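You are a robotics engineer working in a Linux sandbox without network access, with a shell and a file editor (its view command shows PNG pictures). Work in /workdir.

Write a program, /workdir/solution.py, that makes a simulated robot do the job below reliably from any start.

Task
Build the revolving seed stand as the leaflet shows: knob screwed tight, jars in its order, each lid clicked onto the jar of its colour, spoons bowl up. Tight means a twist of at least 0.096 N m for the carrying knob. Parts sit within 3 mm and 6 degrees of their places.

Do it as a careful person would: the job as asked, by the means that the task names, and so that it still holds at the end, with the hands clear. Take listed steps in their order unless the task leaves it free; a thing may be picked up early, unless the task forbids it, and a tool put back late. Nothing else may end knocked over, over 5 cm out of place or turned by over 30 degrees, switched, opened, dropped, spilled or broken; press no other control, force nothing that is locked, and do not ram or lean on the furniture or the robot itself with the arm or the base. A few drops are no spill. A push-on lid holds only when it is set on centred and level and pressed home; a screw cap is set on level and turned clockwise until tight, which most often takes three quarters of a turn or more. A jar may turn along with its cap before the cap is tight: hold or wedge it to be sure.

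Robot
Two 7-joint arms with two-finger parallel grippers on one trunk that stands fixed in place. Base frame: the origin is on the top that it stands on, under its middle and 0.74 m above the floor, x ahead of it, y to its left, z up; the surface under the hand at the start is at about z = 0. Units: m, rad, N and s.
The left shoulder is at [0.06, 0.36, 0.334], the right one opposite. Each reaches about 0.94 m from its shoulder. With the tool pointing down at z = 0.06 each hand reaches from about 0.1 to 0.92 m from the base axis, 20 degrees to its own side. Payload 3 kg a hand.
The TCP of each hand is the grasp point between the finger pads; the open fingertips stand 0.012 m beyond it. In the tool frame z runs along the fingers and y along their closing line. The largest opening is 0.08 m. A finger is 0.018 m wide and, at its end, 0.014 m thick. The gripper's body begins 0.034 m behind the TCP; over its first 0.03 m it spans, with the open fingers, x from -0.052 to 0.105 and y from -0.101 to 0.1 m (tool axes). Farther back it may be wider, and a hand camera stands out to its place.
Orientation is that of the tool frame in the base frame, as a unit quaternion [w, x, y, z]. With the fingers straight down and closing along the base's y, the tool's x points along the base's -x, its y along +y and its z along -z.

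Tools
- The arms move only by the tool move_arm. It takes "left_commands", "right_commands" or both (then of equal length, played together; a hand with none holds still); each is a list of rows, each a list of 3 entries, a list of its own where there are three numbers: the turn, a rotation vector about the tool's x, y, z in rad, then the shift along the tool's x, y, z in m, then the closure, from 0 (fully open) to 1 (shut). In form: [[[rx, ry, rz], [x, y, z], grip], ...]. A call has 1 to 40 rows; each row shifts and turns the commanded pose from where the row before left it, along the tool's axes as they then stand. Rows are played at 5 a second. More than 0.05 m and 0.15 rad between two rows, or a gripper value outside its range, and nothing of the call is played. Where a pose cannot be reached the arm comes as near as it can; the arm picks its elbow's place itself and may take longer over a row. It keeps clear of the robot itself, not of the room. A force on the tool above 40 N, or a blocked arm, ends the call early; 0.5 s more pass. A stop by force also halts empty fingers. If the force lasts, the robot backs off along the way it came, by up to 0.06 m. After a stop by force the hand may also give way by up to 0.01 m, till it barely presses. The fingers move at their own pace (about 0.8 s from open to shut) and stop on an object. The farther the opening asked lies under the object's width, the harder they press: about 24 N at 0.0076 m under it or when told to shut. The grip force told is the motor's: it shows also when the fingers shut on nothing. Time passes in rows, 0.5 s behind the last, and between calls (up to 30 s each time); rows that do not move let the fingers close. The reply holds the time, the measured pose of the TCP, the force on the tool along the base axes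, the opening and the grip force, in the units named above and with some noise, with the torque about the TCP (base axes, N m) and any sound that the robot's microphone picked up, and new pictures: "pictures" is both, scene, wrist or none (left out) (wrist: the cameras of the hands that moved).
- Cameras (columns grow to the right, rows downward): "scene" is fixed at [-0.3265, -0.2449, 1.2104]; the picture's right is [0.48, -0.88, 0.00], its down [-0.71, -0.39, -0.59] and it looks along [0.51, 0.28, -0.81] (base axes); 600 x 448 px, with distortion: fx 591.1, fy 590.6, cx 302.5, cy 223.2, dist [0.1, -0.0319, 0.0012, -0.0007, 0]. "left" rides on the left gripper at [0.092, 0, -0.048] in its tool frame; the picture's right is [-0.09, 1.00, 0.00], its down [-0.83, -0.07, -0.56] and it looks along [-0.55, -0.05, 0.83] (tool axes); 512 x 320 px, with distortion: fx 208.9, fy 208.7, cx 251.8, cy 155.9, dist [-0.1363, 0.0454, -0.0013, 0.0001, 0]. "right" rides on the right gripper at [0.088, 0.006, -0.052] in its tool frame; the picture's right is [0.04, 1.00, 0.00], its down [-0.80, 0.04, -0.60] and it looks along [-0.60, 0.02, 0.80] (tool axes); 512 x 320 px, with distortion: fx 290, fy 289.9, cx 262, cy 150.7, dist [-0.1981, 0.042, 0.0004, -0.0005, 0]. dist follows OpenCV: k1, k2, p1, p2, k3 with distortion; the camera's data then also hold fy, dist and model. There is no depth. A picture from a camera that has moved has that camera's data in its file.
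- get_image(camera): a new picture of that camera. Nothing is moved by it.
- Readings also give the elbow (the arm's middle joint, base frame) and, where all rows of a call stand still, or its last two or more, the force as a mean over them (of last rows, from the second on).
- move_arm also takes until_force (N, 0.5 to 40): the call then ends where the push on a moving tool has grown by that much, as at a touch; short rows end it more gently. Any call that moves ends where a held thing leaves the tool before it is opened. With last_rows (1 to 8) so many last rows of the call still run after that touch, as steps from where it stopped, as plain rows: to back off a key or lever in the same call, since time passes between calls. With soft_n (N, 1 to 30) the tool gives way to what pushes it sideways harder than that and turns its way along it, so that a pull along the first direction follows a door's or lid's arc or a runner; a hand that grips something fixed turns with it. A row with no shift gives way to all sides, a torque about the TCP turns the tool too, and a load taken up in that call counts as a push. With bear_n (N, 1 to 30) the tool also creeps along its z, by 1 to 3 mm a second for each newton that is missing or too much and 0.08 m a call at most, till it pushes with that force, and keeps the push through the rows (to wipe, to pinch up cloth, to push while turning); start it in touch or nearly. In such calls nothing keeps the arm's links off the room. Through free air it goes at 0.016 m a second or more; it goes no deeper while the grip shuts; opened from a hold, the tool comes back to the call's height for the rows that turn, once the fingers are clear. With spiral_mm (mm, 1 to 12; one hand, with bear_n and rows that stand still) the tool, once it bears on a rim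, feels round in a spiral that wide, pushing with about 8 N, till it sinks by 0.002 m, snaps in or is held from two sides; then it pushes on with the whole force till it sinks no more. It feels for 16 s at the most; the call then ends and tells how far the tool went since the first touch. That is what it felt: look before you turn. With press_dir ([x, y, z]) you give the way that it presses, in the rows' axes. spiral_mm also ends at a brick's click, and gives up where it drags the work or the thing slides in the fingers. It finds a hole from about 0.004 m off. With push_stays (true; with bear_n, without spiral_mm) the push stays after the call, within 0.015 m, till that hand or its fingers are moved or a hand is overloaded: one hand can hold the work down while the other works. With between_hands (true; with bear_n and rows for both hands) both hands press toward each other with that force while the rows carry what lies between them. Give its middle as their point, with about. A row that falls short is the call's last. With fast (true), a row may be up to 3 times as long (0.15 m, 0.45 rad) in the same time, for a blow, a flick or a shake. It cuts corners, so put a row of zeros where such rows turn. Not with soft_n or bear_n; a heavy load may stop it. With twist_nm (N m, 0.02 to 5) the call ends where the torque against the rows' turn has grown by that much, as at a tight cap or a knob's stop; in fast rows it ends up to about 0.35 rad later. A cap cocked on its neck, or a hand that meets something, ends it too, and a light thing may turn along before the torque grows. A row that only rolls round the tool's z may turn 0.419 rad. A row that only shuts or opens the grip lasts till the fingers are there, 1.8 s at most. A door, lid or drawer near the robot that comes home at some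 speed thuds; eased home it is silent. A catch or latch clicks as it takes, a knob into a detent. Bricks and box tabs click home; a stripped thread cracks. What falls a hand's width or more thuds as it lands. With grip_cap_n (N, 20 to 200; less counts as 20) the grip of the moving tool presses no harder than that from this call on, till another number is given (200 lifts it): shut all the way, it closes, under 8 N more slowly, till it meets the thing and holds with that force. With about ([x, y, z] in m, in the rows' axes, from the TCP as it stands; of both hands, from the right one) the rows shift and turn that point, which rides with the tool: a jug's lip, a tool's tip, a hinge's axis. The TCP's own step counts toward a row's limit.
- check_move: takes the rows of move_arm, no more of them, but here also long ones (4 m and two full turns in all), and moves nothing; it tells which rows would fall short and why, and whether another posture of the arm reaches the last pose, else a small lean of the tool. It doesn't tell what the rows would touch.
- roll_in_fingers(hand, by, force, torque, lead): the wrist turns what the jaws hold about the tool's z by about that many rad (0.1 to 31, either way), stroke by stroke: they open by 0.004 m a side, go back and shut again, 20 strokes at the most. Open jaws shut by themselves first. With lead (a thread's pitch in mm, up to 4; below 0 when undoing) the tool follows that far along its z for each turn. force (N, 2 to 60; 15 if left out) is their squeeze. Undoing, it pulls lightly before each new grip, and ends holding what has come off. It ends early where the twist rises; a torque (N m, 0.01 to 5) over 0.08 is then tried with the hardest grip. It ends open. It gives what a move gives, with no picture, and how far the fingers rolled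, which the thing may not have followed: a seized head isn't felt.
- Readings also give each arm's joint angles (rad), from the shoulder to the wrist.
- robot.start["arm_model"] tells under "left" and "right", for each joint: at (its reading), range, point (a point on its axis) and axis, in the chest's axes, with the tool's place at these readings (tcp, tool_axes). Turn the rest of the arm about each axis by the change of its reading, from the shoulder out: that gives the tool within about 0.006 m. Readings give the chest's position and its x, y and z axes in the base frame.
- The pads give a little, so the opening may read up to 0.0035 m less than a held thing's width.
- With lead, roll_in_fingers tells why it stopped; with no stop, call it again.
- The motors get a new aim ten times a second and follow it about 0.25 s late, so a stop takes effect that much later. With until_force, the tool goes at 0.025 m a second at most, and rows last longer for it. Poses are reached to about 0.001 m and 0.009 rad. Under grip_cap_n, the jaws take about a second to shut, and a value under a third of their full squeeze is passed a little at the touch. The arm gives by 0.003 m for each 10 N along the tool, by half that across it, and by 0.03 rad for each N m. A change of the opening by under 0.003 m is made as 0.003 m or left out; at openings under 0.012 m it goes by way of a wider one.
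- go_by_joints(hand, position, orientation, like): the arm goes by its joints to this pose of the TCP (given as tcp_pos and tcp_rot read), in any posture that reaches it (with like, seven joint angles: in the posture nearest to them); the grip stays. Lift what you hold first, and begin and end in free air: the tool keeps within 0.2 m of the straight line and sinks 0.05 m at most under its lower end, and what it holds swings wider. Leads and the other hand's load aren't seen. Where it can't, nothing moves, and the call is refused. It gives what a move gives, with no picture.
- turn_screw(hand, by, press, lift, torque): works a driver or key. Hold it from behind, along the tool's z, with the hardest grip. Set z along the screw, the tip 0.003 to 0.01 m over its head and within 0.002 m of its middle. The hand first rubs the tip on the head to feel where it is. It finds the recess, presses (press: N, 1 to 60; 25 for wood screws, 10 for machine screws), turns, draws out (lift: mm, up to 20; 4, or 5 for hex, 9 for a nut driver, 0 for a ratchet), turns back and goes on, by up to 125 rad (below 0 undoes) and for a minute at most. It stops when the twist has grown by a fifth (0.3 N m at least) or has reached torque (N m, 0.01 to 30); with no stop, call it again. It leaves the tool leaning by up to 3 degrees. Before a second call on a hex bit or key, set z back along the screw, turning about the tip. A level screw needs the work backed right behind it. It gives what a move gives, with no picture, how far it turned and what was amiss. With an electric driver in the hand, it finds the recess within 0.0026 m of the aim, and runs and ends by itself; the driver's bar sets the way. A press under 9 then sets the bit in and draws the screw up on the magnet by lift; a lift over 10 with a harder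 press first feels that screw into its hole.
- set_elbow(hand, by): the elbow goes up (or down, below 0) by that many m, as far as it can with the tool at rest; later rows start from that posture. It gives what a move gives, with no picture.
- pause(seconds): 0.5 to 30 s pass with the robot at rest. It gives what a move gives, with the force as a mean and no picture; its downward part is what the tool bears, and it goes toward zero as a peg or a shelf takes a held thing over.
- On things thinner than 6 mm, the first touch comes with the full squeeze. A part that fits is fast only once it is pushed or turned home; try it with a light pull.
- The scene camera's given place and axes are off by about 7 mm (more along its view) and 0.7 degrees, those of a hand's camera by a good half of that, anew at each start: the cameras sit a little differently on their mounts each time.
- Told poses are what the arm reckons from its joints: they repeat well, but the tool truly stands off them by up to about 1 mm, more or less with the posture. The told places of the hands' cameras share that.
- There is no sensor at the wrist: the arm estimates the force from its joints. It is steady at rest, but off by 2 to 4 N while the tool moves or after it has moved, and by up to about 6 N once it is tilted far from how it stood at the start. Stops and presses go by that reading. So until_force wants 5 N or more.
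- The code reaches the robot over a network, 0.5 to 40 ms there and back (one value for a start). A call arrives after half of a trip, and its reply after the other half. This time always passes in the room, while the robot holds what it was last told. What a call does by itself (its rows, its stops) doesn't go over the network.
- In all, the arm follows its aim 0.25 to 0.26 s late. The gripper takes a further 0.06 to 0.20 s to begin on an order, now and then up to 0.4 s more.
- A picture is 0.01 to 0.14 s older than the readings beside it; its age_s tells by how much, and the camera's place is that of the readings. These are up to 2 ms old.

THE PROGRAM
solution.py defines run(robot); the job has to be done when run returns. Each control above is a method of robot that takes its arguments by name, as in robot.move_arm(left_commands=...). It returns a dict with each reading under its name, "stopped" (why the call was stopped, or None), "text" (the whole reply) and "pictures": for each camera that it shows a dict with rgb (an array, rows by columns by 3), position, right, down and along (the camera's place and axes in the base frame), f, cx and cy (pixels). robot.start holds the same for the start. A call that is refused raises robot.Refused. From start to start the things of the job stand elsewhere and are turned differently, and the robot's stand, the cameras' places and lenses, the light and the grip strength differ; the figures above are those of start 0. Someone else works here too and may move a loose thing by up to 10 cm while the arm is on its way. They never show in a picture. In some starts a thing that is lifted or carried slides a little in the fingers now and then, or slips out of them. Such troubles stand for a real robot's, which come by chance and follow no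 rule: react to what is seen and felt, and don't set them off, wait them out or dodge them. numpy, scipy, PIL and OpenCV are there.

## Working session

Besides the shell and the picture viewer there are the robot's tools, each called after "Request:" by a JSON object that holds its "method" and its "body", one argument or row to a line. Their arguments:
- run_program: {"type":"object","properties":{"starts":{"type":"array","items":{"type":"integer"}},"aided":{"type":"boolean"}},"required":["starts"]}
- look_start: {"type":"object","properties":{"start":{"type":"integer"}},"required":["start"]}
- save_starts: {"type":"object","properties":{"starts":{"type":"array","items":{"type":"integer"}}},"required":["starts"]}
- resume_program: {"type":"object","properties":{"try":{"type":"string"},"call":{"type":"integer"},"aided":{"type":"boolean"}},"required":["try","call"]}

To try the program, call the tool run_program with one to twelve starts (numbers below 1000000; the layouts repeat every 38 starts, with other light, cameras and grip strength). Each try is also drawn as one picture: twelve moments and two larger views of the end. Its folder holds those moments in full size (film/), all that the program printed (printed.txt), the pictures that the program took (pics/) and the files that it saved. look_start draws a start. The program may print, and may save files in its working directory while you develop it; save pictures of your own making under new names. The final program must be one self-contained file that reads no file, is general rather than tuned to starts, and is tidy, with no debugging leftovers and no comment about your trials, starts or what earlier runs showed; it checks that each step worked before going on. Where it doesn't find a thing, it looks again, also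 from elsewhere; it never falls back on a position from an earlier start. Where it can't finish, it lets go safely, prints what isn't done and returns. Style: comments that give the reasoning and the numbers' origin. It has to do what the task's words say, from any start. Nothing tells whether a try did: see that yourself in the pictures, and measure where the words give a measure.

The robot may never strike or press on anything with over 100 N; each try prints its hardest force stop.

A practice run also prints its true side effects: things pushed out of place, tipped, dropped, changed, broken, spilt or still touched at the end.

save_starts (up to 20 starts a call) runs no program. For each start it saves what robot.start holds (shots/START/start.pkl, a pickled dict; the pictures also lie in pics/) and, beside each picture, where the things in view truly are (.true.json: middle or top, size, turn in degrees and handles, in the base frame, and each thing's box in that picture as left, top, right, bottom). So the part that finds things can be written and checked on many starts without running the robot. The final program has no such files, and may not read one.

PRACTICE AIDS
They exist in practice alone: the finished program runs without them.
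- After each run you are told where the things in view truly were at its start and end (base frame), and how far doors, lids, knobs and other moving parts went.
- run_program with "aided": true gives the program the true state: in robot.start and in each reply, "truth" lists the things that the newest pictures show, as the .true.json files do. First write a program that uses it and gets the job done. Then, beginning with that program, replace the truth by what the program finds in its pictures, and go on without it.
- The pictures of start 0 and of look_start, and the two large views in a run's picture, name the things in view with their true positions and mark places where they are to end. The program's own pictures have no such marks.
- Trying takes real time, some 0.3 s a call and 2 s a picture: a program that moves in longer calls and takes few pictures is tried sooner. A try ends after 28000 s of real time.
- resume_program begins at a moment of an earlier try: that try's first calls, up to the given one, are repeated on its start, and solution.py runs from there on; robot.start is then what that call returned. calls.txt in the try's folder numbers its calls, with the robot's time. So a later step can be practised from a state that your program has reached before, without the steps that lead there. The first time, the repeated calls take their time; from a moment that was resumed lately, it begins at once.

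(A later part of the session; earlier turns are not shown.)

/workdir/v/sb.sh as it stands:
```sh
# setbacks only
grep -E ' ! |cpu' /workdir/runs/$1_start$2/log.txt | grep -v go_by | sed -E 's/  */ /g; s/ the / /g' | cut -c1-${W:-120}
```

```bash
cd /workdir; cat dev/p4_plan.py
```

```text
# ---------------------------------------------------------------------------------------------
# Choosing grips and places
# ---------------------------------------------------------------------------------------------

ANY_YAW = np.arange(24) * np.pi / 12
SWING = 0.28  # a tight ring is worked down by turning it this far to either side
STROKE = 2.1  # the knob is turned so far with each grip
WIDE, NARROW = 18, 9  # how far the fingers open beyond a part's width: on the table, and on the stand
SHIFTS = np.multiply.outer([35, 60, 90], AROUND[::3]).reshape(-1, 3)  # by which a thing may be moved aside


@dataclass
class Way:
    """How a part is taken, and where it is let go."""
    cost: float
    part: Thing
    arm: Arm
    pick: np.ndarray
    width: float
    upright: float  # the hand's lean at which the part is upright
    spare: float = NARROW
    drop: np.ndarray = None
    to_seat: bool = False
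    blind: bool = False  # the stand can't be seen with the part in hand
    twisted: bool = False  # the arm has to leave its usual posture to take it

    def carried(self, pose):
        """The part as it will be with the hand at a pose."""
        rotation = tool_axes(pose) @ tool_axes(self.pick).T
        return replace(self.part).move(pose[:3] - self.pick[:3], rotation, self.pick[:3])

    def as_it_is(self):
        """The height and lean at which to let go so that the part comes to lie as it does now."""
        z, lean = self.pick[2] - self.part.surface[:, 2].min(), self.pick[4]
        return max(z, lowest_tcp(lean)), lean

    def righting(self):
        """The height and lean at which to let go so that the part comes to stand; None if there is none.

        Near the table the hand can't lean far, so a low part is let go aslant, well within the
        angle at which it would tip over. One that is upside down gets onto its edge first.
        """
        shape, options = self.part.shape, []
        for lean in np.arange(-1.2, 1.2, 0.02):
            then = self.carried(np.array([0, 0, 0, 0, lean]))
            depth = -min(then.surface[:, 2].min(), then.place[2])
            fall = max(lowest_tcp(lean) - depth, 0)
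            slant, limit = ((then.tilt, 0.6 * np.arctan(2 * shape.profile[0, 1] / shape.height))
                            if self.part.lying else (abs(then.tilt - np.pi / 2), 0.1))
            if fall < 12 and slant < limit:
                options.append((fall + 40 * slant, depth + fall, lean))
        return min(options)[1:] if options else None


def nearer(place, goal):
    """How much nearer to a goal each of the SHIFTS takes a place."""
    return apart(place, goal) - np.linalg.norm((place + SHIFTS - goal)[:, :2], axis=1)


def cheapest(ways):
    return sorted((way for way in ways if np.isfinite(way.cost)), key=lambda way: way.cost)


def best_pose(arm, poses, costs, ask):
    """The cheapest pose and its cost; with ask, the cheapest that the robot's own check allows too.

    A closer look shifts a pose by a few mm, so one at the very edge of the arm's reach costs extra.
    """
    best = np.inf, poses[0]
    for cost, pose in ((costs[index], poses[index]) for index in np.argsort(costs)[:6]):
        if cost < best[0] and (not ask or arm.reaches(pose, margin=10)):
            return cost, pose
        if cost + 10 < best[0] and arm.reaches(pose):
            cost += 10 if arm.reaches(pose, margin=3) else 30
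            best = (cost, pose) if cost < best[0] else best
    return best


@contextmanager
def supposed(thing, **changes):
    """Plan as if a thing were otherwise."""
    real = vars(thing).copy()
    vars(thing).update(changes)
    try:
        yield
    finally:
        vars(thing).update(real)


def grip_height(part, lean):
    """The TCP over the underside of a part that isn't on its side."""
    return max(part.handling.grip, part.handling.floor + lowest_tcp(lean))


def kinds_of_grip(part):
    """(place of the TCP, yaws, lean, width between the pads, lean at which the part would be upright)."""
    handling, spoon = part.handling, part.shape is SPOON
    floor = part.surface[:, 2].min() * (part.propped and not spoon)
    if not part.lying:
        for lean in Handling.leans + (0.82, 0.91, 0.98) * (handling.pinch > 0):
            if part.upright:
                yield part.along(grip_height(part, lean)), ANY_YAW, lean, handling.width, lean
            else:
                yield at_height(part.place, floor + grip_height(part, lean)), ANY_YAW, lean, handling.width, np.inf
        return
    # With the pads across it, leaning the hand the other way stands it up.
    for lean, side in itertools.product((0.91, 0.79, 0.6, 0.36, 0, -0.45), (0, 1)):
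        yaw, upright = part.yaw + side * np.pi, lean + (2 * side - 1) * part.tilt
        grips = []
        if -0.5 < upright < 0.75:
            grips += [(grip_height(part, upright), yaw, handling.width, upright)]
        elif handling.pinch:
            grips += [(handling.pinch, yaw, handling.width, upright)]
        # These serve only to shift it: a spoon by whatever end sticks out, anything else end to end.
        if spoon:
            grips += [(along, yaw, width, np.inf) for along, width in ((12, 6), (38, 6), (88, 17))]
        elif abs(part.tilt - np.pi / 2) < SLANT:
            grips += [(part.shape.height / 2, yaw + np.pi / 2, part.shape.height, np.inf)]
        lowest = floor + lowest_tcp(lean) - 1.5 * spoon  # a spoon on the table needs the tips right down on it
        for along, yaw, width, upright in grips:
            yield np.maximum(part.along(along), [-np.inf, -np.inf, lowest]), [yaw], lean, width, upright


class Planner:
    def __init__(self, room, arms):
        self.room, self.arms = room, arms

    def lookout(self, place, arms):
        """An arm and a pose from which to look down, at a place or else higher up."""
        for higher in (0, 70, 140):
            options = []
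            for arm, lean in itertools.product(arms, (0, 0.5)):
                poses = arm.poses(raised(place, higher), ANY_YAW, lean)
                cost, pose = best_pose(arm, poses, arm.rate(poses, 80), ask=True)
                options.append((cost + 3 * lean + 2 * (not arm.calibrated), arm, pose))
            cost, arm, pose = min(options, key=lambda option: option[0])
            if np.isfinite(cost):
                return arm, pose
        raise NoWay("no hand can get a close look")

    def grips(self, part, skip=()):
        """The best way to take a part for each arm and kind of grip.

        Where there is none, the fingers open less, the yaws between are tried, and a propped part is taken higher.
        """
        found = []
        for spare, between, higher in ((WIDE, 0, 1.5), (NARROW, 0, 3), (NARROW, 1 / 3, 4), (NARROW, -1 / 3, 5)):
            for arm, (place, yaws, lean, width, upright) in itertools.product(self.arms, kinds_of_grip(part)):
                poses = arm.poses(raised(place, higher * part.propped), np.add(yaws, between * ANY_YAW[1]), lean)
                if lean > STEEP and not part.lying:  # the pads' lowest corners are then 5 mm beyond the TCP
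                    poses[:, :3] += 5 * heading(poses[:, 3])
                costs = arm.rate(poses, width + spare, [part, *skip]) + 0.5 * (not arm.calibrated)
                if part.shape is SPOON and part.upright:  # its bowl goes between the fingers best flat to them
                    costs += 8 * np.cos(poses[:, 3] - part.yaw) ** 2
                cost, pose = best_pose(arm, poses, costs + 3 * np.isinf(upright), ask=not skip)
                if np.isfinite(cost):
                    found.append(Way(cost, part, arm, pose, width, upright, spare))
                    yield found[-1]
            if found:
                break

    def seating(self, arm, part, lean, origin=None, skip=()):
        """The cost and the best pose that holds a part in its seat; origin is the part's in the tool frame."""
        room, ask, yaws, swing = self.room, not skip, ANY_YAW, (0,)
        if part in room.column:
            skip = [*room.column, *skip]
            swing = np.linspace(0, -STROKE, 7) if part is room.knob else (-SWING, 0, SWING)
        else:
            skip = [part, room.plate, *room.jars, *skip]
            if lean in part.handling.leans:  # the fingers have room only if they close across the spoke
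                yaws = room.spoke(part) + np.add.outer([0, np.pi], [0, -0.15, 0.15]).ravel()
        poses = arm.poses(room.seat(part), yaws, lean)
        poses[:, :3] += grip_height(part, lean) * UP if origin is None else -tool_axes(poses) @ origin
        return best_pose(arm, poses, arm.rate(poses, part.handling.width + NARROW, skip, swing), ask)

    def to_seat(self, part):
        """The ways to take a part straight to its seat, the best first. An upright hand is preferred."""
        found = []
        for way in self.grips(part) if part.shape is SPOON or part.upright and not part.propped else ():
            if way.upright in part.handling.leans or part.shape is SPOON and abs(way.upright) < 1.25:
                origin = (part.place - way.pick[:3]) @ tool_axes(way.pick)
                cost, drop = self.seating(way.arm, part, way.upright, origin)
                found.append(replace(way, cost=way.cost + cost + 5 * abs(way.upright), drop=drop, to_seat=True))
        return cheapest(found)

    @staticmethod
    def to_spot(grips, spot, stand_up):
        found = []
        for way in grips:
            if release := way.righting() if stand_up else way.as_it_is():
                z, lean = release
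                drops = way.arm.poses(at_height(spot, z), ANY_YAW, lean)
                extra = 10 * way.carried(drops[0]).tilt if stand_up else 2 * abs(lean)
                found += [replace(way, cost=way.cost + cost + extra, drop=drop)
                          for drop, cost in zip(drops, way.arm.rate(drops, way.width + WIDE, [way.part]))]
        return cheapest(found)

    def free_spots(self, part):
        """Bare places on the table between the arms: roomy ones first, and of those the nearer."""
        room, radius = self.room, max((part.handling.pinch + 10) * part.lying, part.shape.radius)
        gap = room.gap(TABLE + 3 * UP, [part]) - radius
        reach = np.array([np.linalg.norm((TABLE - shoulder)[..., :2], axis=2) for shoulder in room.shoulders])
        way = np.linalg.norm(TABLE - part.place, axis=2)
        usable = (gap > 12) & (TABLE[..., 0] > 180) & (abs(TABLE[..., 1]) < 400) & (reach.min(0) > 320) & (way > 25)
        if part is not room.foot:
            gap = np.minimum(gap, np.linalg.norm(TABLE - room.foot.place, axis=2) - 125 - radius)
        chart = usable * (gap > 0) * (300 + gap.clip(0, 80) - 0.08 * way - 0.3 * (reach.max(0) - 600).clip(0)
                                      - 0.6 * (300 - TABLE[..., 0]).clip(0))
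        return list(peaks(chart, 14, 40))

    def site_is_good(self):
        """Whether the whole stand can be built where the foot is, however the plate ends up turned."""
        room, loose = self.room, self.room.parts[1:]

        def served(part):
            return any(np.isfinite(self.seating(arm, part, part.handling.leans[0], skip=loose)[0])
                       for arm in self.arms)

        # Within 220 mm of the mast, the robot's own check refuses many of the ways to the far seats.
        good = (apart(room.foot.place, 0 * UP) > 220 and room.gap(room.foot.place + 30 * UP, room.parts) > 85
                and all(map(served, room.column[1:])))
        for yaw in ANY_YAW[::2]:
            with supposed(room.plate, place=room.foot.place, axes=turn(yaw * UP)):
                good = good and served(room.spoons[0])
        in_block = [spoon for spoon in room.spoons if spoon.upright and spoon not in room.built]
        return good and not any(map(self.is_in_the_way, in_block))

    def can_go_on(self, part, next_up):
        if part is self.room.foot:
            return self.site_is_good()
        if not part.upright and part.shape is not SPOON:
            return any(self.to_spot(self.grips(part), part.middle, stand_up=True))
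        return any(self.to_seat(part) if next_up else self.grips(part))

    def relays(self, part, next_up=False):
        """The ways to put a part on a free spot from which it can go on: upright, or else better turned."""
        grips = [] if part.shape is SPOON and part.upright else list(self.grips(part))
        stand_ups = (False,) if part.upright or part.shape is SPOON else (True, False)
        for stand_up, spot in itertools.product(stand_ups, self.free_spots(part) if grips else ()):
            for way in self.to_spot(grips, spot, stand_up)[:8 if part.lying and not stand_up else 2]:
                then = way.carried(way.drop).come_to_rest()
                with supposed(part, place=then.place, axes=then.axes):
                    good = self.can_go_on(part, next_up)
                if good and way.arm.reaches(way.drop):
                    yield way

    def twisted_grips(self, part):
        """The grips for which the hand has room, and which the arm reaches in some other posture than its usual one."""
        found = []
        for arm, (place, yaws, lean, width, upright) in itertools.product(self.arms, kinds_of_grip(part)):
            for pose in arm.poses(raised(place, 1.5 * part.propped), yaws, lean):
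                gap = arm.gaps(np.linspace(pose, at_height(pose, 200), 6), width + NARROW, [part]).min()
                cost = 12 / min(gap, 30) + abs(lean) + arm.wariness(pose) if gap > 2.5 else np.inf
                found.append(Way(cost, part, arm, pose, width, upright, twisted=True))
        return (way for way in cheapest(found)[:60] if way.arm.reaches_somehow(way.pick))

    def to_any_spot(self, grip):
        """The way on from such a grip to a free spot, with as little turning of the wrist as may be; or None."""
        arm = grip.arm
        ways = [way for spot in self.free_spots(grip.part) for way in self.to_spot([grip], spot, False)]
        ways.sort(key=lambda way: abs(arm.polar(way.drop) - arm.polar(way.pick))[3])
        return next((way for way in ways[:12] if arm.reaches(way.drop)), None)

    def along_shifts(self, points, skip):
        """For each of the SHIFTS: whether points get there without brushing anything, and the room they gain."""
        gaps = self.room.gap(np.multiply.outer(np.linspace(0, 1, 10), SHIFTS)[:, :, None] + points, skip)
        brushing = (gaps < 4).sum(-1)  # some may do so at first, but never more of them later on
        return (np.diff(brushing, axis=0) <= 0).all(0), (gaps[-1].clip(0, 90) - gaps[0].clip(0, 90)).mean(-1)

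    def drags(self, part):
        """The ways to draw a small part into the open, pressed under the shut fingertips."""
        shape, spots = part.shape, []
        free, gains = self.along_shifts(part.surface, [part])
        if shape is SPOON:
            spots = [part.along(z) + 3 * UP for z in (8, 50, 90) if part.along(z)[2] < 12]
        elif part.lying and not part.propped:  # across its axis it would roll out from under them
            spots = [part.along(part.handling.pinch) + shape.radius * UP]
            free &= abs(unit(SHIFTS) @ part.axes[:, 2]) > 0.97
        elif shape.height < 16 and not part.propped:
            spots = at_height(part.place, shape.height) + 0.6 * shape.radius * AROUND[::8]
        gains += 0.3 * nearer(part.middle, TABLE.mean((0, 1)))
        found = []
        for arm, lean, spot in itertools.product(self.arms, Handling.leans + (0.91, 1.05), spots):
            poses = arm.poses(spot, ANY_YAW, lean)
            poses[:, :3] -= tool_axes(poses) @ [-9 * np.sign(lean), 0, 12]  # the tips' lowest edge
            found += [Way(cost, part, arm, pose, 0, np.inf) for pose, cost in zip(poses, arm.rate(poses, 0, [part]))]
        for way in cheapest(found)[:30]:
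            ends = way.pick + np.c_[SHIFTS, 0 * SHIFTS[:, :2]]
            costs = sum(way.arm.rate(way.pick + share * (ends - way.pick), 0, [part]) for share in (0.3, 0.65, 1))
            costs = np.where(free & (gains > 2), costs - gains, np.inf)
            if np.isfinite(costs.min()) and way.arm.route(hover(way.pick), [way.pick, ends[costs.argmin()]]):
                yield replace(way, drop=ends[costs.argmin()])

    def stand_aside(self, part):
        """The ways to carry the stand, by its knob or spindle: off a part that lies against it, or into the open."""
        room, site = self.room, self.room.foot.place
        if not room.built or part.propped:
            return
        handle, z = room.foot, max([66] + [ring.along(ring.shape.height)[2] + 13.5 for ring in room.built[1:]])
        if room.knob in room.built:
            handle, z = room.knob, room.knob.place[2] + room.knob.handling.grip
        free, _ = self.along_shifts(site + np.r_[62 * AROUND + 3 * UP, 75 * AROUND + 26 * UP], room.built)
        gains = -nearer(site, part.middle) if apart(site, part.middle) < 190 else nearer(site, TABLE.mean((0, 1)))
        for shift in SHIFTS[[index for index in np.argsort(-gains) if free[index] and gains[index] > 20]]:
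            with supposed(room.foot, place=site + shift):
                good = self.site_is_good()
            for arm in self.arms if good else ():
                poses = arm.poses(at_height(site, z), ANY_YAW, 0)
                costs = sum(arm.rate(poses + np.r_[share * shift, 0, 0], 48, room.built) for share in (0, 0.5, 1))
                cost, pose = best_pose(arm, poses, costs, ask=True)
                if np.isfinite(cost) and arm.reaches(drop := pose + np.r_[shift, 0, 0]):
                    yield Way(cost, handle, arm, pose, handle.handling.width, 0, drop=drop)

    def is_in_the_way(self, part):
        """Whether the finished stand would stand on a part, or leave no room to take it."""
        room = self.room
        distance = np.inf if part.place is None else apart(part.middle, room.foot.place)
        with supposed(room.foot, shape=FINISHED):
            return distance < 105 or distance < 260 and not any(self.grips(part, room.parts[1:]))

    def in_seat(self, part):
        """The ways to take hold of a part again that has stopped short of home."""
        found = []
        for arm, lean in itertools.product(self.arms, part.handling.leans):
            cost, drop = self.seating(arm, part, lean)
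            pick = np.r_[part.along(grip_height(part, lean)), drop[3:]]
            found.append(Way(cost + 5 * abs(lean), part, arm, pick, part.handling.width, lean, NARROW, drop, True))
        return cheapest(found)

    def ways(self, part, next_up=True):
        """Straight to its seat if that can be done; else by a free spot; else room is made for the hand."""
        def own_ways():
            return itertools.chain(self.to_seat(part) if next_up else (), self.relays(part, next_up))

        yield from own_ways()
        neighbours = self.room.solids([part, *self.room.spoons, *self.room.built])
        for other in sorted(neighbours, key=lambda other: apart(other.place, part.place))[:4]:
            with supposed(other, place=None):
                helps = any(own_ways())
            if helps:
                yield from self.relays(other)
        if not (part.shape is SPOON and part.upright):
            yield from self.twisted_grips(part)
        yield from self.drags(part)
        yield from self.stand_aside(part)
```

```bash
cd /workdir; cat dev/p3_arm.py
```

```text
# ---------------------------------------------------------------------------------------------
# The arms
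# ---------------------------------------------------------------------------------------------

STEEP = 0.8  # a hand that leans more than this can reach in under and between the robot's own parts


def hover(pose):
    """Where the fingertips wait over a grip, clear of the part."""
    return raised(pose, 35 if pose[4] > STEEP else 60)


def backed_off(pose):
    """A steeply leaning hand drawn back, along its fingers, out of such a nook."""
    return pose - np.r_[90 * tool_axes(pose)[:, 2], 0, 0] * (pose[4] > STEEP)


def hand_balls(opening):
    """The hand as balls (x, y, z, radius) in the tool frame, from the gripper's data sheet."""
    half = opening / 2
    # Fingers: 18 wide, 14 thick at the pads and flaring out to 27 above them.
    balls = [(x, side * (half + y), z, 0) for side in (-1, 1) for x in (-9, 0, 9)
             for y, z in ((0, 12), (14, 12), (14, -4), (21, -13), (27, -22))]
    # Palm, from 34 to 105 behind the TCP; the box on its -x side; the camera on its +x side.
    balls += [(x, y, -42, 8) for x in (-13, 0, 13) for y in np.linspace(-96, 96, 15)]
    balls += [(0, y, -68, 26) for y in np.linspace(-80, 80, 7)]
    balls += [(x, y, -88, 17) for x in (-12, 12) for y in np.linspace(-84, 84, 9)]
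    balls += [(x, y, -50, 5) for x in (-35, -49) for y in (-13, 0, 13)]
    balls += [(x, y, z, 14) for x, z in ((84, -64), (102, -58)) for y in (-14, 14)]
    # The column up to the wrist.
    balls += [(0, 0, z, 52) for z in (-105, -150, -200, -240)] + [(70, 0, -95, 25)]
    return np.array(balls, float)


def lowest_tcp(lean):
    """How low the TCP may come over the table: the fingertips 1.5 mm clear of it, the rest 3 mm."""
    balls = hand_balls(0)
    margins = np.where(balls[:, 3] > 0, balls[:, 3] + 3, 1.5)
    return (margins - balls[:, :3] @ tool_axes([0, 0, 0, 0, lean])[2]).max()


class Kinematics:
    """The arm's joints from robot.start["arm_model"], to rank poses before check_move is asked."""

    FREE = [0, 1, 3, 4, 5, 6]  # joint 3 stays at 0, the elbow-up posture that the arm prefers

    def __init__(self, model, chest):
        self.rest = np.array(model["at"])
        self.low, self.high = np.array(model["range"]).T
        self.points = (np.array(model["point"]) + chest) * 1000
        self.axes = unit(np.array(model["axis"]))
        self.tcp = (np.array(model["tcp"]) + chest) * 1000
        self.tool = np.array(model["tool_axes"]).T
        self.shoulder = self.points[0]

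    def bearing(self, places):
        reach = np.asarray(places)[..., :2] - self.shoulder[:2]
        return np.arctan2(reach[..., 1], reach[..., 0])

    def forward(self, joints):
        rotation, shift, points, axes = np.eye(3)[None], np.zeros((len(joints), 3)), [], []
        for point, axis, change in zip(self.points, self.axes, (joints - self.rest).T):
            points.append(rotation @ point + shift)
            rotation = rotation @ turn(np.outer(change, axis))
            axes.append(rotation @ axis)
            shift = points[-1] - rotation @ point
        return (rotation @ self.tcp + shift, rotation @ self.tool,
                np.stack(points, 1), np.stack(axes, 1))

    def solve(self, poses):
        """Joint angles, their least distance to a limit (-1: out of reach) and the joints' places."""
        poses = np.atleast_2d(poses)
        goal, bearing = tool_axes(poses), self.bearing(poses)
        # Newton steps from a half-bent arm that already faces the goal and has its wrist rolled.
        joints = np.tile([0.0, 0.1, 0.0, 2.2, 0.0, 0.9, 0.0], (len(poses), 1))
        joints[:, 0] = bearing * self.axes[0, 2]
        joints[:, 6] = (bearing - poses[:, 3]) * self.axes[0, 2]
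        for _ in range(12):
            tcp, tool, points, axes = self.forward(joints)
            twist = Rotation.from_matrix(goal @ tool.transpose(0, 2, 1)).as_rotvec()
            error = np.c_[(poses[:, :3] - tcp) / 300, twist]
            rows = np.dstack([np.cross(axes, tcp[:, None] - points) / 300, axes])[:, self.FREE]
            step = np.linalg.solve(rows @ rows.transpose(0, 2, 1) + 0.002 * np.eye(6),
                                   rows @ error[..., None])[..., 0]
            joints[:, self.FREE] += step / np.maximum(1, 2 * abs(step).max(1, keepdims=True))
        # With its wrist nearly straight the real arm strays from this posture, so that counts as barely in reach.
        slack = np.c_[joints - self.low, self.high - joints, (joints[:, 5] - 0.25).clip(0.041)].min(1)
        return joints, np.where(np.linalg.norm(error, axis=1) < 0.003, slack, -1), points


class Arm:
    """One arm. It keeps the commanded pose, since the rows of move_arm are steps from that."""

    def __init__(self, robot, side, room):
        self.robot, self.side, self.room = robot, side, room
        self.kin = Kinematics(robot.start["arm_model"][side], robot.start["chest position"])
        room.shoulders.append(self.kin.shoulder)
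        self.outward = np.sign(self.kin.shoulder[1])
        self.mount = np.zeros(6)  # correction of the camera's told place and axes
        self.table = -5.0  # the table's height as this arm reckons it, until it is felt
        self.calibrated = False
        self.twisted = False  # whether it is in a posture that Kinematics doesn't cover
        self.heard = ""
        self.load = self.in_hand = None  # the Thing in the fingers, and its pose in the tool frame
        self.load_width = 0
        self.failed_poses = []
        self.read(robot.start)
        self.aim, self.aim_axes, self.opening = self.tcp, self.axes, self.width

    def read(self, reply):
        self.text = reply["text"]
        self.heard += " ".join(line for line in self.text.splitlines() if "heard" in line)
        self.tcp = np.array(reply[self.side + "_tcp_pos"]) * 1000 - self.table * UP
        self.axes = Rotation.from_quat(np.roll(reply[self.side + "_tcp_rot"], -1)).as_matrix()
        self.joints = np.array(reply[self.side + "_joint angles"])
        self.width = reply[self.side + "_gripper_width"] * 1000
        self.push = reply[self.side + "_contact_force"][2]
        self.twist = reply[self.side + "_ft_torque"][2]
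        if self.load is not None:
            self.load.become(replace(self.in_hand).move(self.tcp, self.axes, 0))
            self.load.held_at = self.tcp

    def hold(self, thing):
        self.load, self.in_hand = thing, replace(thing).move(-self.tcp, self.axes.T, self.tcp)
        self.load_width = self.width

    def view(self):
        return View(self, self.robot.get_image(camera=self.side)["pictures"][self.side])

    def trust_reading(self, share):
        """Draw the reckoned command toward the reading."""
        self.aim = self.aim + share * (self.tcp - self.aim)
        self.aim_axes = self.aim_axes @ turn(share * turn_between(self.aim_axes, self.axes))

    @property
    def pose(self):
        """The commanded pose; its yaw is unwound by the wrist's roll, which spans over a half turn."""
        rough = self.kin.bearing(self.aim) - self.joints[6] * self.kin.axes[0, 2]
        closing, along = self.aim_axes[:, 1], self.aim_axes[:, 2]
        yaw = rough + wrap(np.arctan2(-closing[0], closing[1]) - rough)
        return np.r_[self.aim, yaw, np.arctan2(-along @ heading(yaw), -along[2])]

    @property
    def downward(self):
        return (-UP @ self.aim_axes).tolist()

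    def polar(self, pose):
        """(radius, bearing, z, yaw against the bearing, lean) about the shoulder."""
        bearing = self.kin.bearing(pose)
        return np.array([apart(pose, self.kin.shoulder), bearing, pose[2], pose[3] - bearing, pose[4]])

    def from_polar(self, radius, bearing, z, yaw, lean):
        return np.r_[(self.kin.shoulder + radius * heading(bearing))[:2], z, yaw + bearing, lean]

    def poses(self, place, yaws, lean):
        """Poses at one place, their yaws unwound toward the middle of the wrist's roll."""
        middle = self.kin.bearing(place) - (self.kin.low[6] + self.kin.high[6]) / 2 * self.kin.axes[0, 2]
        return np.array([np.r_[place, middle + wrap(yaw - middle), lean] for yaw in yaws])

    # -- moves --------------------------------------------------------------------------------

    def steps(self, poses):
        """The turn and shift from each pose to the next, in the tool's axes."""
        place, axes = self.aim, self.aim_axes
        for pose, next_axes in zip(poses, tool_axes(poses)):
            yield turn_between(axes, next_axes), (pose[:3] - place) @ axes
            place, axes = pose[:3], next_axes

    def rows(self, steps):
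        closure = float(np.clip(1 - self.opening / 80, 0, 1))
        return {self.side + "_commands": [[rotation.tolist(), (shift / 1000).tolist(), closure]
                                          for rotation, shift in steps]}

    def send(self, rows, pushing=False, **options):
        """One call of move_arm. True if a touch or twist that was asked for ended it."""
        reply = self.robot.move_arm(**rows, **options)
        self.read(reply)
        why = reply["stopped"] or ("fell short" if "out of reach" in self.text else "")
        if "row's line" in why or "bear_n" in options:
            self.aim = at_height(self.aim, self.tcp[2])
        if "row's line" not in why:
            # Each stop puts the reckoning off by a millimetre or so; free moves make up for that.
            self.trust_reading(1 if why or "spiral_mm" in options else 0 if pushing else 0.3)
        if self.load is not None and self.width < self.load_width - 3.5:
            lost, self.load = self.load, None
            lost.place, lost.tumbled = None, True
            raise Setback(f"the {lost.name} slipped out of the fingers")
        # A spiral always tells why it ended; even a slow touch can jolt the reading past the force limit.
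        expected = ("asked" in why or "spiral_mm" in options
                    or "its limit" in why and (pushing or "until_force" in options))
        if why and not expected:
            raise (Setback if reply["stopped"] else NoWay)(f"the {self.side} arm {why.split(';')[0]}")
        return bool(why)

    def play(self, poses, **options):
        """Move through poses, one a row."""
        for part in np.array_split(np.array(poses), -(-len(poses) // 40)):
            rows = self.rows(self.steps(part))
            self.aim, self.aim_axes = part[-1, :3], tool_axes(part[-1])
            if self.send(rows, **options):
                return True
        return False

    def line(self, goal, step=15.0, **options):
        """Straight move, at most `step` mm and 0.14 rad a row (a row may turn 0.15)."""
        start = self.pose
        count = max(np.linalg.norm(goal[:3] - start[:3]) / step, np.hypot(*(goal - start)[3:]) / 0.13)
        return self.play(np.linspace(start, goal, int(count) + 2)[1:], **options)

    def rest(self, count=1, **options):
        return self.send(self.rows([(0 * UP, 0 * UP)] * count), pushing=True, **options)

    def grip(self, opening, **options):
        self.opening = opening
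        self.rest(**options)

    def settle(self, target, point=0 * UP):
        """Bring a point of the tool frame right to a target. The joints stick, so that the tool
        stops up to 1.5 mm off its aim; the aim is moved on by most of what is missing."""
        for _ in range(4):
            miss = target - self.tcp - self.axes @ point
            if np.linalg.norm(miss * [1, 1, 0.5]) < 0.6:
                break
            self.line(self.pose + np.r_[0.7 * miss, 0, 0], 5)

    def sink(self, by, force, step=5.0):
        """Straight down; True if a touch ended it."""
        return self.line(raised(self.pose, -by), step, until_force=force)

    # -- planning -----------------------------------------------------------------------------

    def sweep(self, corners, step, coarser=1):
        """Poses along corners given in polar form: arcs about the shoulder keep the elbow's bend."""
        poses = []
        for a, b in zip(corners, corners[1:]):
            radius, bearing, z, yaw, lean = b - a
            length = np.linalg.norm([radius, bearing * max(a[0], b[0]), z * (2 if z < 0 else 1)])
            count = max(length, np.hypot(yaw + bearing, lean) * max(step / 0.13, 110)) / step / coarser
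            poses += [self.from_polar(*p) for p in np.linspace(a, b, int(np.ceil(count)) + 1)[1:]]
        return np.array(poses or [self.from_polar(*corners[-1])])

    def gaps(self, poses, opening, skip, more=()):
        """For each pose, the gap to the room from the hand and from more balls (centres for each pose, radius)."""
        hand = hand_balls(opening)
        centres = poses[:, None, :3] + hand[:, :3] @ tool_axes(poses).transpose(0, 2, 1)
        radii = np.concatenate([hand[:, 3], *(np.full(places.shape[1], radius) for places, radius in more)])
        centres = np.concatenate([centres, *(places for places, _ in more)], 1)
        over_table = np.where(radii > 0, centres[..., 2], np.inf)  # only the fingers come close to it
        return (np.minimum(self.room.gap(centres, skip, allowance=0.4 * radii), over_table) - radii).min(1)

    def clearance(self, poses, opening, skip=(), load=()):
        """For each pose: the slack of the joints, and the gap from hand, wrist and load to the room."""
        poses = np.atleast_2d(poses)
        load = poses[:, None, :3] + np.reshape(load, (-1, 3)), 0
        if self.twisted:  # the arm is then left to the robot's own check
            return np.ones(len(poses)), self.gaps(poses, opening, skip, [load])
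        _, slack, joints = self.kin.solve(poses)
        # The wrist and the lower forearm are about 130 mm thick with their housings.
        forearm = np.stack([joints[:, 4] + share * (joints[:, 3] - joints[:, 4]) for share in (0, 0.2, 0.4)], 1), 70
        return slack, self.gaps(poses, opening, skip, [forearm, load])

    def rate(self, poses, opening, skip=(), swing=(0,)):
        """What it costs to come down to each pose and swing there; infinite where that can't be done."""
        checked = [poses + [0, 0, 0, yaw, 0] for yaw in swing] + [[backed_off(hover(pose)) for pose in poses]]
        slack, gap = np.reshape(self.clearance(np.concatenate(checked), opening, skip), (2, len(checked), -1)).min(1)
        stretch = (np.linalg.norm(poses[:, :2] - self.kin.shoulder[:2], axis=1) - 450) / 250
        cost = 0.15 / slack.clip(0.01) + 12 / gap.clip(1, 30) + stretch ** 2 + 0.1 * abs(poses[:, 3] - self.pose[3])
        return np.where((slack > 0.04) & (gap > 2.5), cost + self.wariness(poses), np.inf)

    def wariness(self, poses):
        """What it costs to try a failed pose again. After two failures, another one has to be found."""
        failures = sum((abs(poses - pose) < [20, 20, 20, 0.4, 0.2]).all(-1) for pose in self.failed_poses)
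        return np.where(failures < 2, 3 * failures, np.inf)

    def load_points(self):
        """The underside of what is carried, from the TCP, as a disc that covers any turn of it."""
        if self.load is None:
            return ()
        reach = self.load.surface - self.tcp
        radius = np.linalg.norm(reach[:, :2], axis=1).max()
        depth = max(-reach[:, 2].min(), np.linalg.norm(self.in_hand.place))
        return np.concatenate([share * radius * AROUND[::2] - depth * UP for share in (0.3, 0.65, 1)])

    def kept_low(self, start, a, b, end):
        """A straight crossing that rises only where it has to: a load that slips then has less far to fall."""
        corners, path, load = [start], np.linspace(a, b, 40), self.load_points()
        for z in np.arange(start[2], a[2] - 20, 45):
            low = [at_height(corner, z) for corner in path]
            slack, gap = self.clearance([self.from_polar(*corner) for corner in low], 0, [self.load], load)
            count = np.cumprod((slack > 0.03) & (gap > 14)).sum() - 3
            if count > 0:
                corners, path = corners + [low[0], low[count]], path[count:]
        return [*corners, path[0], b, end]

    def clear_routes(self, first, last):
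        """Corners of the ways that rise, cross over clear of the room and come down; the lowest first."""
        start, end = self.polar(first), self.polar(last)
        skip, load, lowest = [self.load], self.load_points(), max(start[2], end[2])
        for z in [lowest] + [z for z in (110, 140, 175, 215, 260, 320, 380) if z > lowest + 10]:
            a, b = at_height(start, z), at_height(end, z)
            ends = self.clearance([self.from_polar(*a), self.from_polar(*b)], self.opening, skip, load)
            # Straight on; or with all turning done in the roomy middle of the arm's reach, to which the hand
            # may have to go on an arc inside the mast, or before it rises all the way.
            middle = np.r_[450, np.clip((a[1] + b[1]) / 2, -0.7, 0.7), z]
            via = [np.r_[middle, a[3], a[4] / 2], np.r_[middle, b[3], b[4] / 2]]
            arc_a, arc_b = (np.r_[pose[0], middle[1], pose[2:]] for pose in (a, b))
            low_a, low_b = (at_height(pose, np.clip(175, pose[2], z)) for pose in (start, end))
            detours = [a, *via, b], [a, arc_a, *via, arc_b, b], [low_a, *via, low_b]
            if self.twisted:  # it can't turn the hand as freely, but it can come nearer to its shoulder
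                detours = ([a, a + [out, 0, 0, 0, 0], arc_a + [out, 0, 0, 0, 0], b] for out in (-50, 80))
            for corners in ([a, b], *detours):
                slack, gap = self.clearance(self.sweep(corners, 15), self.opening, skip, load)
                if slack.min() >= 0 and gap.min() >= np.clip(ends[1].min() - 2, 2, 15):
                    if self.load is not None and len(corners) == 2:
                        yield self.kept_low(start, a, b, end)
                    yield [start, *corners, end]

    def route(self, goal, then=()):
        """The lowest clear way to a pose that the robot's own check allows, with the poses `then`; or None."""
        here, ends = self.pose, [(self.pose, goal)]
        if max(here[4], goal[4]) > STEEP:
            ends.append((backed_off(here), backed_off(goal)))
        for first, last in ends:
            for crossing in itertools.islice(self.clear_routes(first, last), None if self.twisted else 4):
                corners = [self.polar(here), *crossing, self.polar(goal)]
                sweeps = (self.sweep(corners, 45, coarser) for coarser in itertools.count(1, 0.5))
                poses = next(poses for poses in sweeps if len(poses) + len(then) <= 40)  # rows in one call
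                verdict = self.robot.check_move(**self.rows(self.steps([*poses, *then])))["text"]
                short = re.search(r"fall short: row (\d+)", verdict)
                if not short:
                    return corners
                if then and ("no clear posture" in verdict or int(short[1]) > len(poses)):
                    return None
        return None

    def reaches(self, pose, margin=0):
        """Whether the robot's own check lets the hand come down to a pose, and to those a margin beside it."""
        beside = [pose + np.r_[margin * way, 0, 0] for way in heading(THIRDS)]
        return self.route(hover(pose), [*map(hover, beside), *beside, pose]) is not None

    def reaches_somehow(self, pose):
        """Whether any posture at all gives a pose."""
        verdict = self.robot.check_move(**self.rows(self.steps([pose])))["text"]
        return "fall short" not in verdict or "another posture" in verdict

    def travel(self, goal, margin=0):
        """Go to a pose, provided that the hand has more than this margin round it there."""
        roomy = self.gaps(goal[None], self.opening or self.width, [self.load])[0] > margin
        corners = roomy and self.route(goal)
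        if not corners:
            raise NoWay(f"the {self.side} arm finds no clear way")
        poses = [self.pose, *self.sweep(corners, 45 if self.load is None else 30)]
        # A stop takes effect 0.25 s late. Sinking 9 mm a row, the hand meets an unseen thing with under 100 N.
        self.play(np.concatenate([np.linspace(a, b, 2 + int(max(a[2] - b[2], 0) / 9) * (b[2] < 220))[1:]
                                  for a, b in zip(poses, poses[1:])]))

    def by_joints(self, pose, **posture):
        """True if the arm got there."""
        quaternion = np.roll(Rotation.from_matrix(tool_axes(pose)).as_quat(), 1).tolist()
        position = ((pose[:3] + self.table * UP) / 1000).tolist()
        with suppress(self.robot.Refused):
            self.read(self.robot.go_by_joints(hand=self.side, position=position, orientation=quaternion, **posture))
            self.trust_reading(1)
        return np.linalg.norm(pose[:3] - self.tcp) < 10

    def twist_over(self, pose):
        """Come over a pose in whatever posture gets there; True if the hand can then go straight down to it."""
        self.park()
        self.twisted = self.by_joints(at_height(pose, 200))
        return self.twisted and self.reaches(pose)

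    def untwist(self):
        """Back into the usual posture, by the joints; that works only from and to some places."""
        for z in (max(self.aim[2], 200), 260, 140, 320):
            with suppress(Setback):
                self.line(at_height(self.pose, z))
            for radius, bearing in ((280, 0.8), (450, 0), (350, -0.7)):
                goal = self.from_polar(radius, bearing * self.outward, 380, 0, 0)
                if self.by_joints(goal, like=self.kin.solve(goal)[0][0].tolist()):
                    self.twisted = False
                    return
        raise Setback(f"the {self.side} arm can't get back into its usual posture")

    def park(self):
        """High and swung out to its own side, where it leaves the table to the other arm."""
        goal = self.from_polar(280, 0.8 * self.outward, 380, 0, 0)
        if np.linalg.norm(goal[:3] - self.aim) > 5 and not self.twisted:
            with suppress(NoWay):
                self.travel(goal)
        # Long runs of rows wind the arm up, too.
        if self.twisted or abs(self.joints - self.kin.solve(goal)[0][0]).max() > 0.8 or apart(goal, self.aim) > 20:
            self.untwist()
            self.travel(goal)
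```

```bash
cd /workdir; cp -r dev dev_ctx11; ls runs | tail -30; W=150 sh v/sb.sh 052 66 | head -20; cat v/ck.sh
```

```text
050_start51
050_start52
050_start53
050_start55
050_start56
050_start60
051_start48
051_start51
051_start54
051_start56
051_start57
051_start58
051_start59
051_start61
051_start62
051_start63
051_start64
051_start65
052_start54
052_start65
052_start66
052_start67
052_start68
052_start69
052_start70
052_start71
052_start72
052_start73
052_start74
052_start75
 204 297.4 ! drive_home bearing isn't home score 0.71 bearing[318.4 107.1 20.6]t2.0 err[0.2 0.1 2. ]T0
 748 960.2 ! advance green jar slipped out of fingers score 0.54 green jar[ 179.5 -252.4 0. ]t0.0 err[ 0.5 -0.4 1.4]T0
 875 1011.6 ! calibrate there is no bare spot at which to feel table score 0.11 spoon 3[ 272.3 -142. 3.2]t90.5 err[ 13.1 -63. -54.3]T2
 999 1072.0 ! calibrate there is no bare spot at which to feel table score 0.25 spoon 3[317.8 -91.6 3.2]t89.5 err[ 13.5 -44. -53.3]T5
1123 1123.5 ! calibrate there is no bare spot at which to feel table score 0.24 spoon 3[335.6 -80.3 3.3]t90.6 err[ 19.7 -24.5 -54.2]T5
1250 1183.2 ! calibrate there is no bare spot at which to feel table score 0.14 spoon 3[ 277.2 -140.1 3.2]t89.5 err[ 12.8 -59.7 -53.4]T2
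1380 1245.7 ! calibrate there is no bare spot at which to feel table score 0.13 spoon 3[ 279. -136.7 3.2]t90.5 err[ 15.5 -56.6 -54.2]T2
1510 1301.6 ! calibrate there is no bare spot at which to feel table score 0.13 spoon 3[342.4 -64.9 3.2]t90.1 err[ 30. -12.1 -53.9]T5
1637 1357.7 ! calibrate there is no bare spot at which to feel table score 0.12 spoon 3[ 281.5 -143.5 3.2]t89.8 err[ 16.2 -62.8 -53.6]T2
1767 1418.0 ! calibrate there is no bare spot at which to feel table score 0.12 spoon 3[ 281. -136.8 3.3]t90.4 err[ 16.9 -56.5 -54.1]T2
1897 1472.4 ! calibrate there is no bare spot at which to feel table score 0.15 spoon 3[346.6 -68.9 3.3]t89.4 err[ 31.6 -13.9 -53.2]T5
2024 1528.0 ! calibrate there is no bare spot at which to feel table score 0.14 spoon 3[ 281.3 -141.5 3.2]t89.8 err[ 15.7 -60.7 -53.6]T2
2153 1586.5 ! calibrate there is no bare spot at which to feel table score 0.13 spoon 3[ 281.6 -137.5 3.2]t90.5 err[ 17.4 -57.2 -54.2]T2
2279 1640.2 ! calibrate there is no bare spot at which to feel table score 0.22 spoon 3[ 306.1 -103.5 3.2]t89.1 err[ 37.8 -21.7 -53. ]T2
2406 1696.1 ! calibrate there is no bare spot at which to feel table score 0.15 spoon 3[ 276.8 -138.3 3.2]t89.6 err[ 12.6 -58. -53.5]T2
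2536 1755.3 ! calibrate there is no bare spot at which to feel table score 0.22 spoon 3[325.7 -87.1 3.3]t89.6 err[ 17.2 -37. -53.3]T5
2666 1809.2 ! calibrate there is no bare spot at which to feel table score 0.22 spoon 3[337.9 -79. 3.3]t89.9 err[ 22.1 -23.3 -53.5]T5
2793 1863.0 ! calibrate there is no bare spot at which to feel table score 0.12 spoon 3[ 274.1 -140. 3.2]t89.6 err[ 13.1 -60.5 -53.4]T2
2923 1922.5 ! calibrate there is no bare spot at which to feel table score 0.21 spoon 3[ 68.7 267.4 3.2]t89.6 err[-122.8 388.4 1.6]T90
3047 1977.4 ! calibrate there is no bare spot at which to feel table score 0.24 spoon 3[335.3 -80.2 3.3]t90.4 err[ 19.6 -24.5 -54.1]T5
# ck.sh run start from to : condensed log with checks
awk -v a=$3 -v b=$4 '$1+0>=a && $1+0<=b' /workdir/runs/$1_start$2/log.txt | sed -E 's/  */ /g; s/check (l|r)[a-z]* hand would fall short: (row [0-9]+)(, [0-9]+)*/\1 \3/; s/the arm would meet//; s/ \(1 is at the shoulder\)//; s/ m and / /; s/rad; another posture.*/A/; s/rad; no clear posture.*/NO/; s/stopped in row.*limit at/LIMIT/; s/.the readings are.*//; s/.until_force.: /uf/' | cut -c1-150
```

```bash
cd /workdir; sh v/ck.sh 052 66 800 876 | cut -c1-140 | tail -45; ls runs/052_start66 | head -20; cat v/t_all.py | head -40
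```

```text
 833 1011.6 l , 32 (row 22:  the other arm; short by 0.024 0.0 NO
 834 1011.6 l , 32 (row 22:  the other arm; short by 0.024 0.0 NO
 835 1011.6 l , 32 (row 22:  the other arm; short by 0.025 0.0 NO
 836 1011.6 l , 32 (row 22:  the other arm; short by 0.025 0.0 NO
 837 1011.6 l , 32 (row 21:  the other arm; short by 0.004 0.017 NO
 838 1011.6 l , 32 (row 21:  the other arm; short by 0.004 0.017 NO
 839 1011.6 l , 32 (row 21:  the other arm; short by 0.01 0.0 NO
 840 1011.6 l , 32 (row 21:  the other arm; short by 0.01 0.0 NO
 841 1011.6 l , 32 (row 21:  the other arm; short by 0.012 0.017 NO
 842 1011.6 l , 32 (row 21:  the other arm; short by 0.012 0.017 NO
 843 1011.6 l , 32 (row 22:  the other arm; short by 0.027 0.0 NO
 844 1011.6 l , 32 (row 22:  the other arm; short by 0.027 0.0 NO
 845 1011.6 l , 32 (row 22:  the other arm; short by 0.025 0.0 NO
 846 1011.6 l , 32 (row 22:  the other arm; short by 0.025 0.0 NO
 847 1011.6 l , 32 (row 21:  the other arm; short by 0.004 0.0 NO
 848 1011.6 l , 32 (row 21:  the other arm; short by 0.004 0.0 NO
 849 1011.6 l , 39 (row 27:  the other arm; short by 0.003 0.017 NO
 850 1011.6 l , 39 (row 27:  the other arm; short by 0.003 0.017 NO
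 851 1011.6 l , 30 (row 21:  the other arm; short by 0.011 0.017 NO
 852 1011.6 l , 30 (row 21:  the other arm; short by 0.011 0.017 NO
 853 1011.6 l , 30 (row 21:  the other arm; short by 0.007 0.017 NO
 854 1011.6 l , 30 (row 21:  the other arm; short by 0.007 0.017 NO
 855 1011.6 l , 30 (row 22:  the other arm; short by 0.018 0.0 NO
 856 1011.6 l , 30 (row 22:  the other arm; short by 0.018 0.0 NO
 857 1011.6 l , 30 (row 22:  the other arm; short by 0.016 0.0 NO
 858 1011.6 l , 30 (row 22:  the other arm; short by 0.016 0.0 NO
 859 1011.6 l , 30 (row 22:  the other arm; short by 0.017 0.0 NO
 860 1011.6 l , 30 (row 22:  the other arm; short by 0.017 0.0 NO
 861 1011.6 l , 30 (row 21:  the other arm; short by 0.004 0.017 NO
 862 1011.6 l , 30 (row 21:  the other arm; short by 0.004 0.017 NO
 863 1011.6 l , 30 (row 21:  the other arm; short by 0.01 0.0 NO
 864 1011.6 l , 30 (row 21:  the other arm; short by 0.01 0.0 NO
 865 1011.6 l , 30 (row 21:  the other arm; short by 0.012 0.017 NO
 866 1011.6 l , 30 (row 21:  the other arm; short by 0.012 0.017 NO
 867 1011.6 l , 30 (row 22:  the other arm; short by 0.02 0.0 NO
 868 1011.6 l , 30 (row 22:  the other arm; short by 0.02 0.0 NO
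 869 1011.6 l , 30 (row 22:  the other arm; short by 0.017 0.0 NO
 870 1011.6 l , 30 (row 22:  the other arm; short by 0.017 0.0 NO
 871 1011.6 l , 30 (row 21:  the other arm; short by 0.004 0.0 NO
 872 1011.6 l , 30 (row 21:  the other arm; short by 0.004 0.0 NO
 873 1011.6 l , 38 (row 29:  the other arm; short by 0.015 0.052 NO
 874 1011.6 l , 38 (row 29:  the other arm; short by 0.015 0.052 NO
 875 1011.6 > calibrate [-1.7 -2.49 -3.52 -0.79 -3.91 1.64]
 875 1011.6 ! calibrate there is no bare spot at which to feel the table score 0.11 spoon 3[ 272.3 -142. 3.2]t90.5 err[ 13.1 -63. -54.3]T2
 875 1011.6 PRINT Setback: there is no bare spot at which to feel the table.
calls.txt
film
film.png
log.pkl
log.txt
pics
printed.txt
solution.py
# plan a whole build offline from the first calibrated state (check_move stubbed)
exec(open('/workdir/v/t_mc.py').read().split("if __name__=='__main__' and")[0])
for a in sys.argv[1:]:
    run,st=a.split('_'); L=load(run,st); n=[p['n'] for p in L if 'foot' in p['built'] or p['load']][5]; R,P=planner(run,st,lambda p:p['n']<=n); R.built=[R.foot]; out=[]; t0=time.time()
    for t in R.parts[1:]:
        o=solve(R,P,t); out.append(t.name.split()[-1]+':'+''.join(o)); t.place,t.axes=R.seat(t),np.eye(3); R.built.append(t)
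    print(a,f'{time.time()-t0:.0f}s',*out,flush=True)
```

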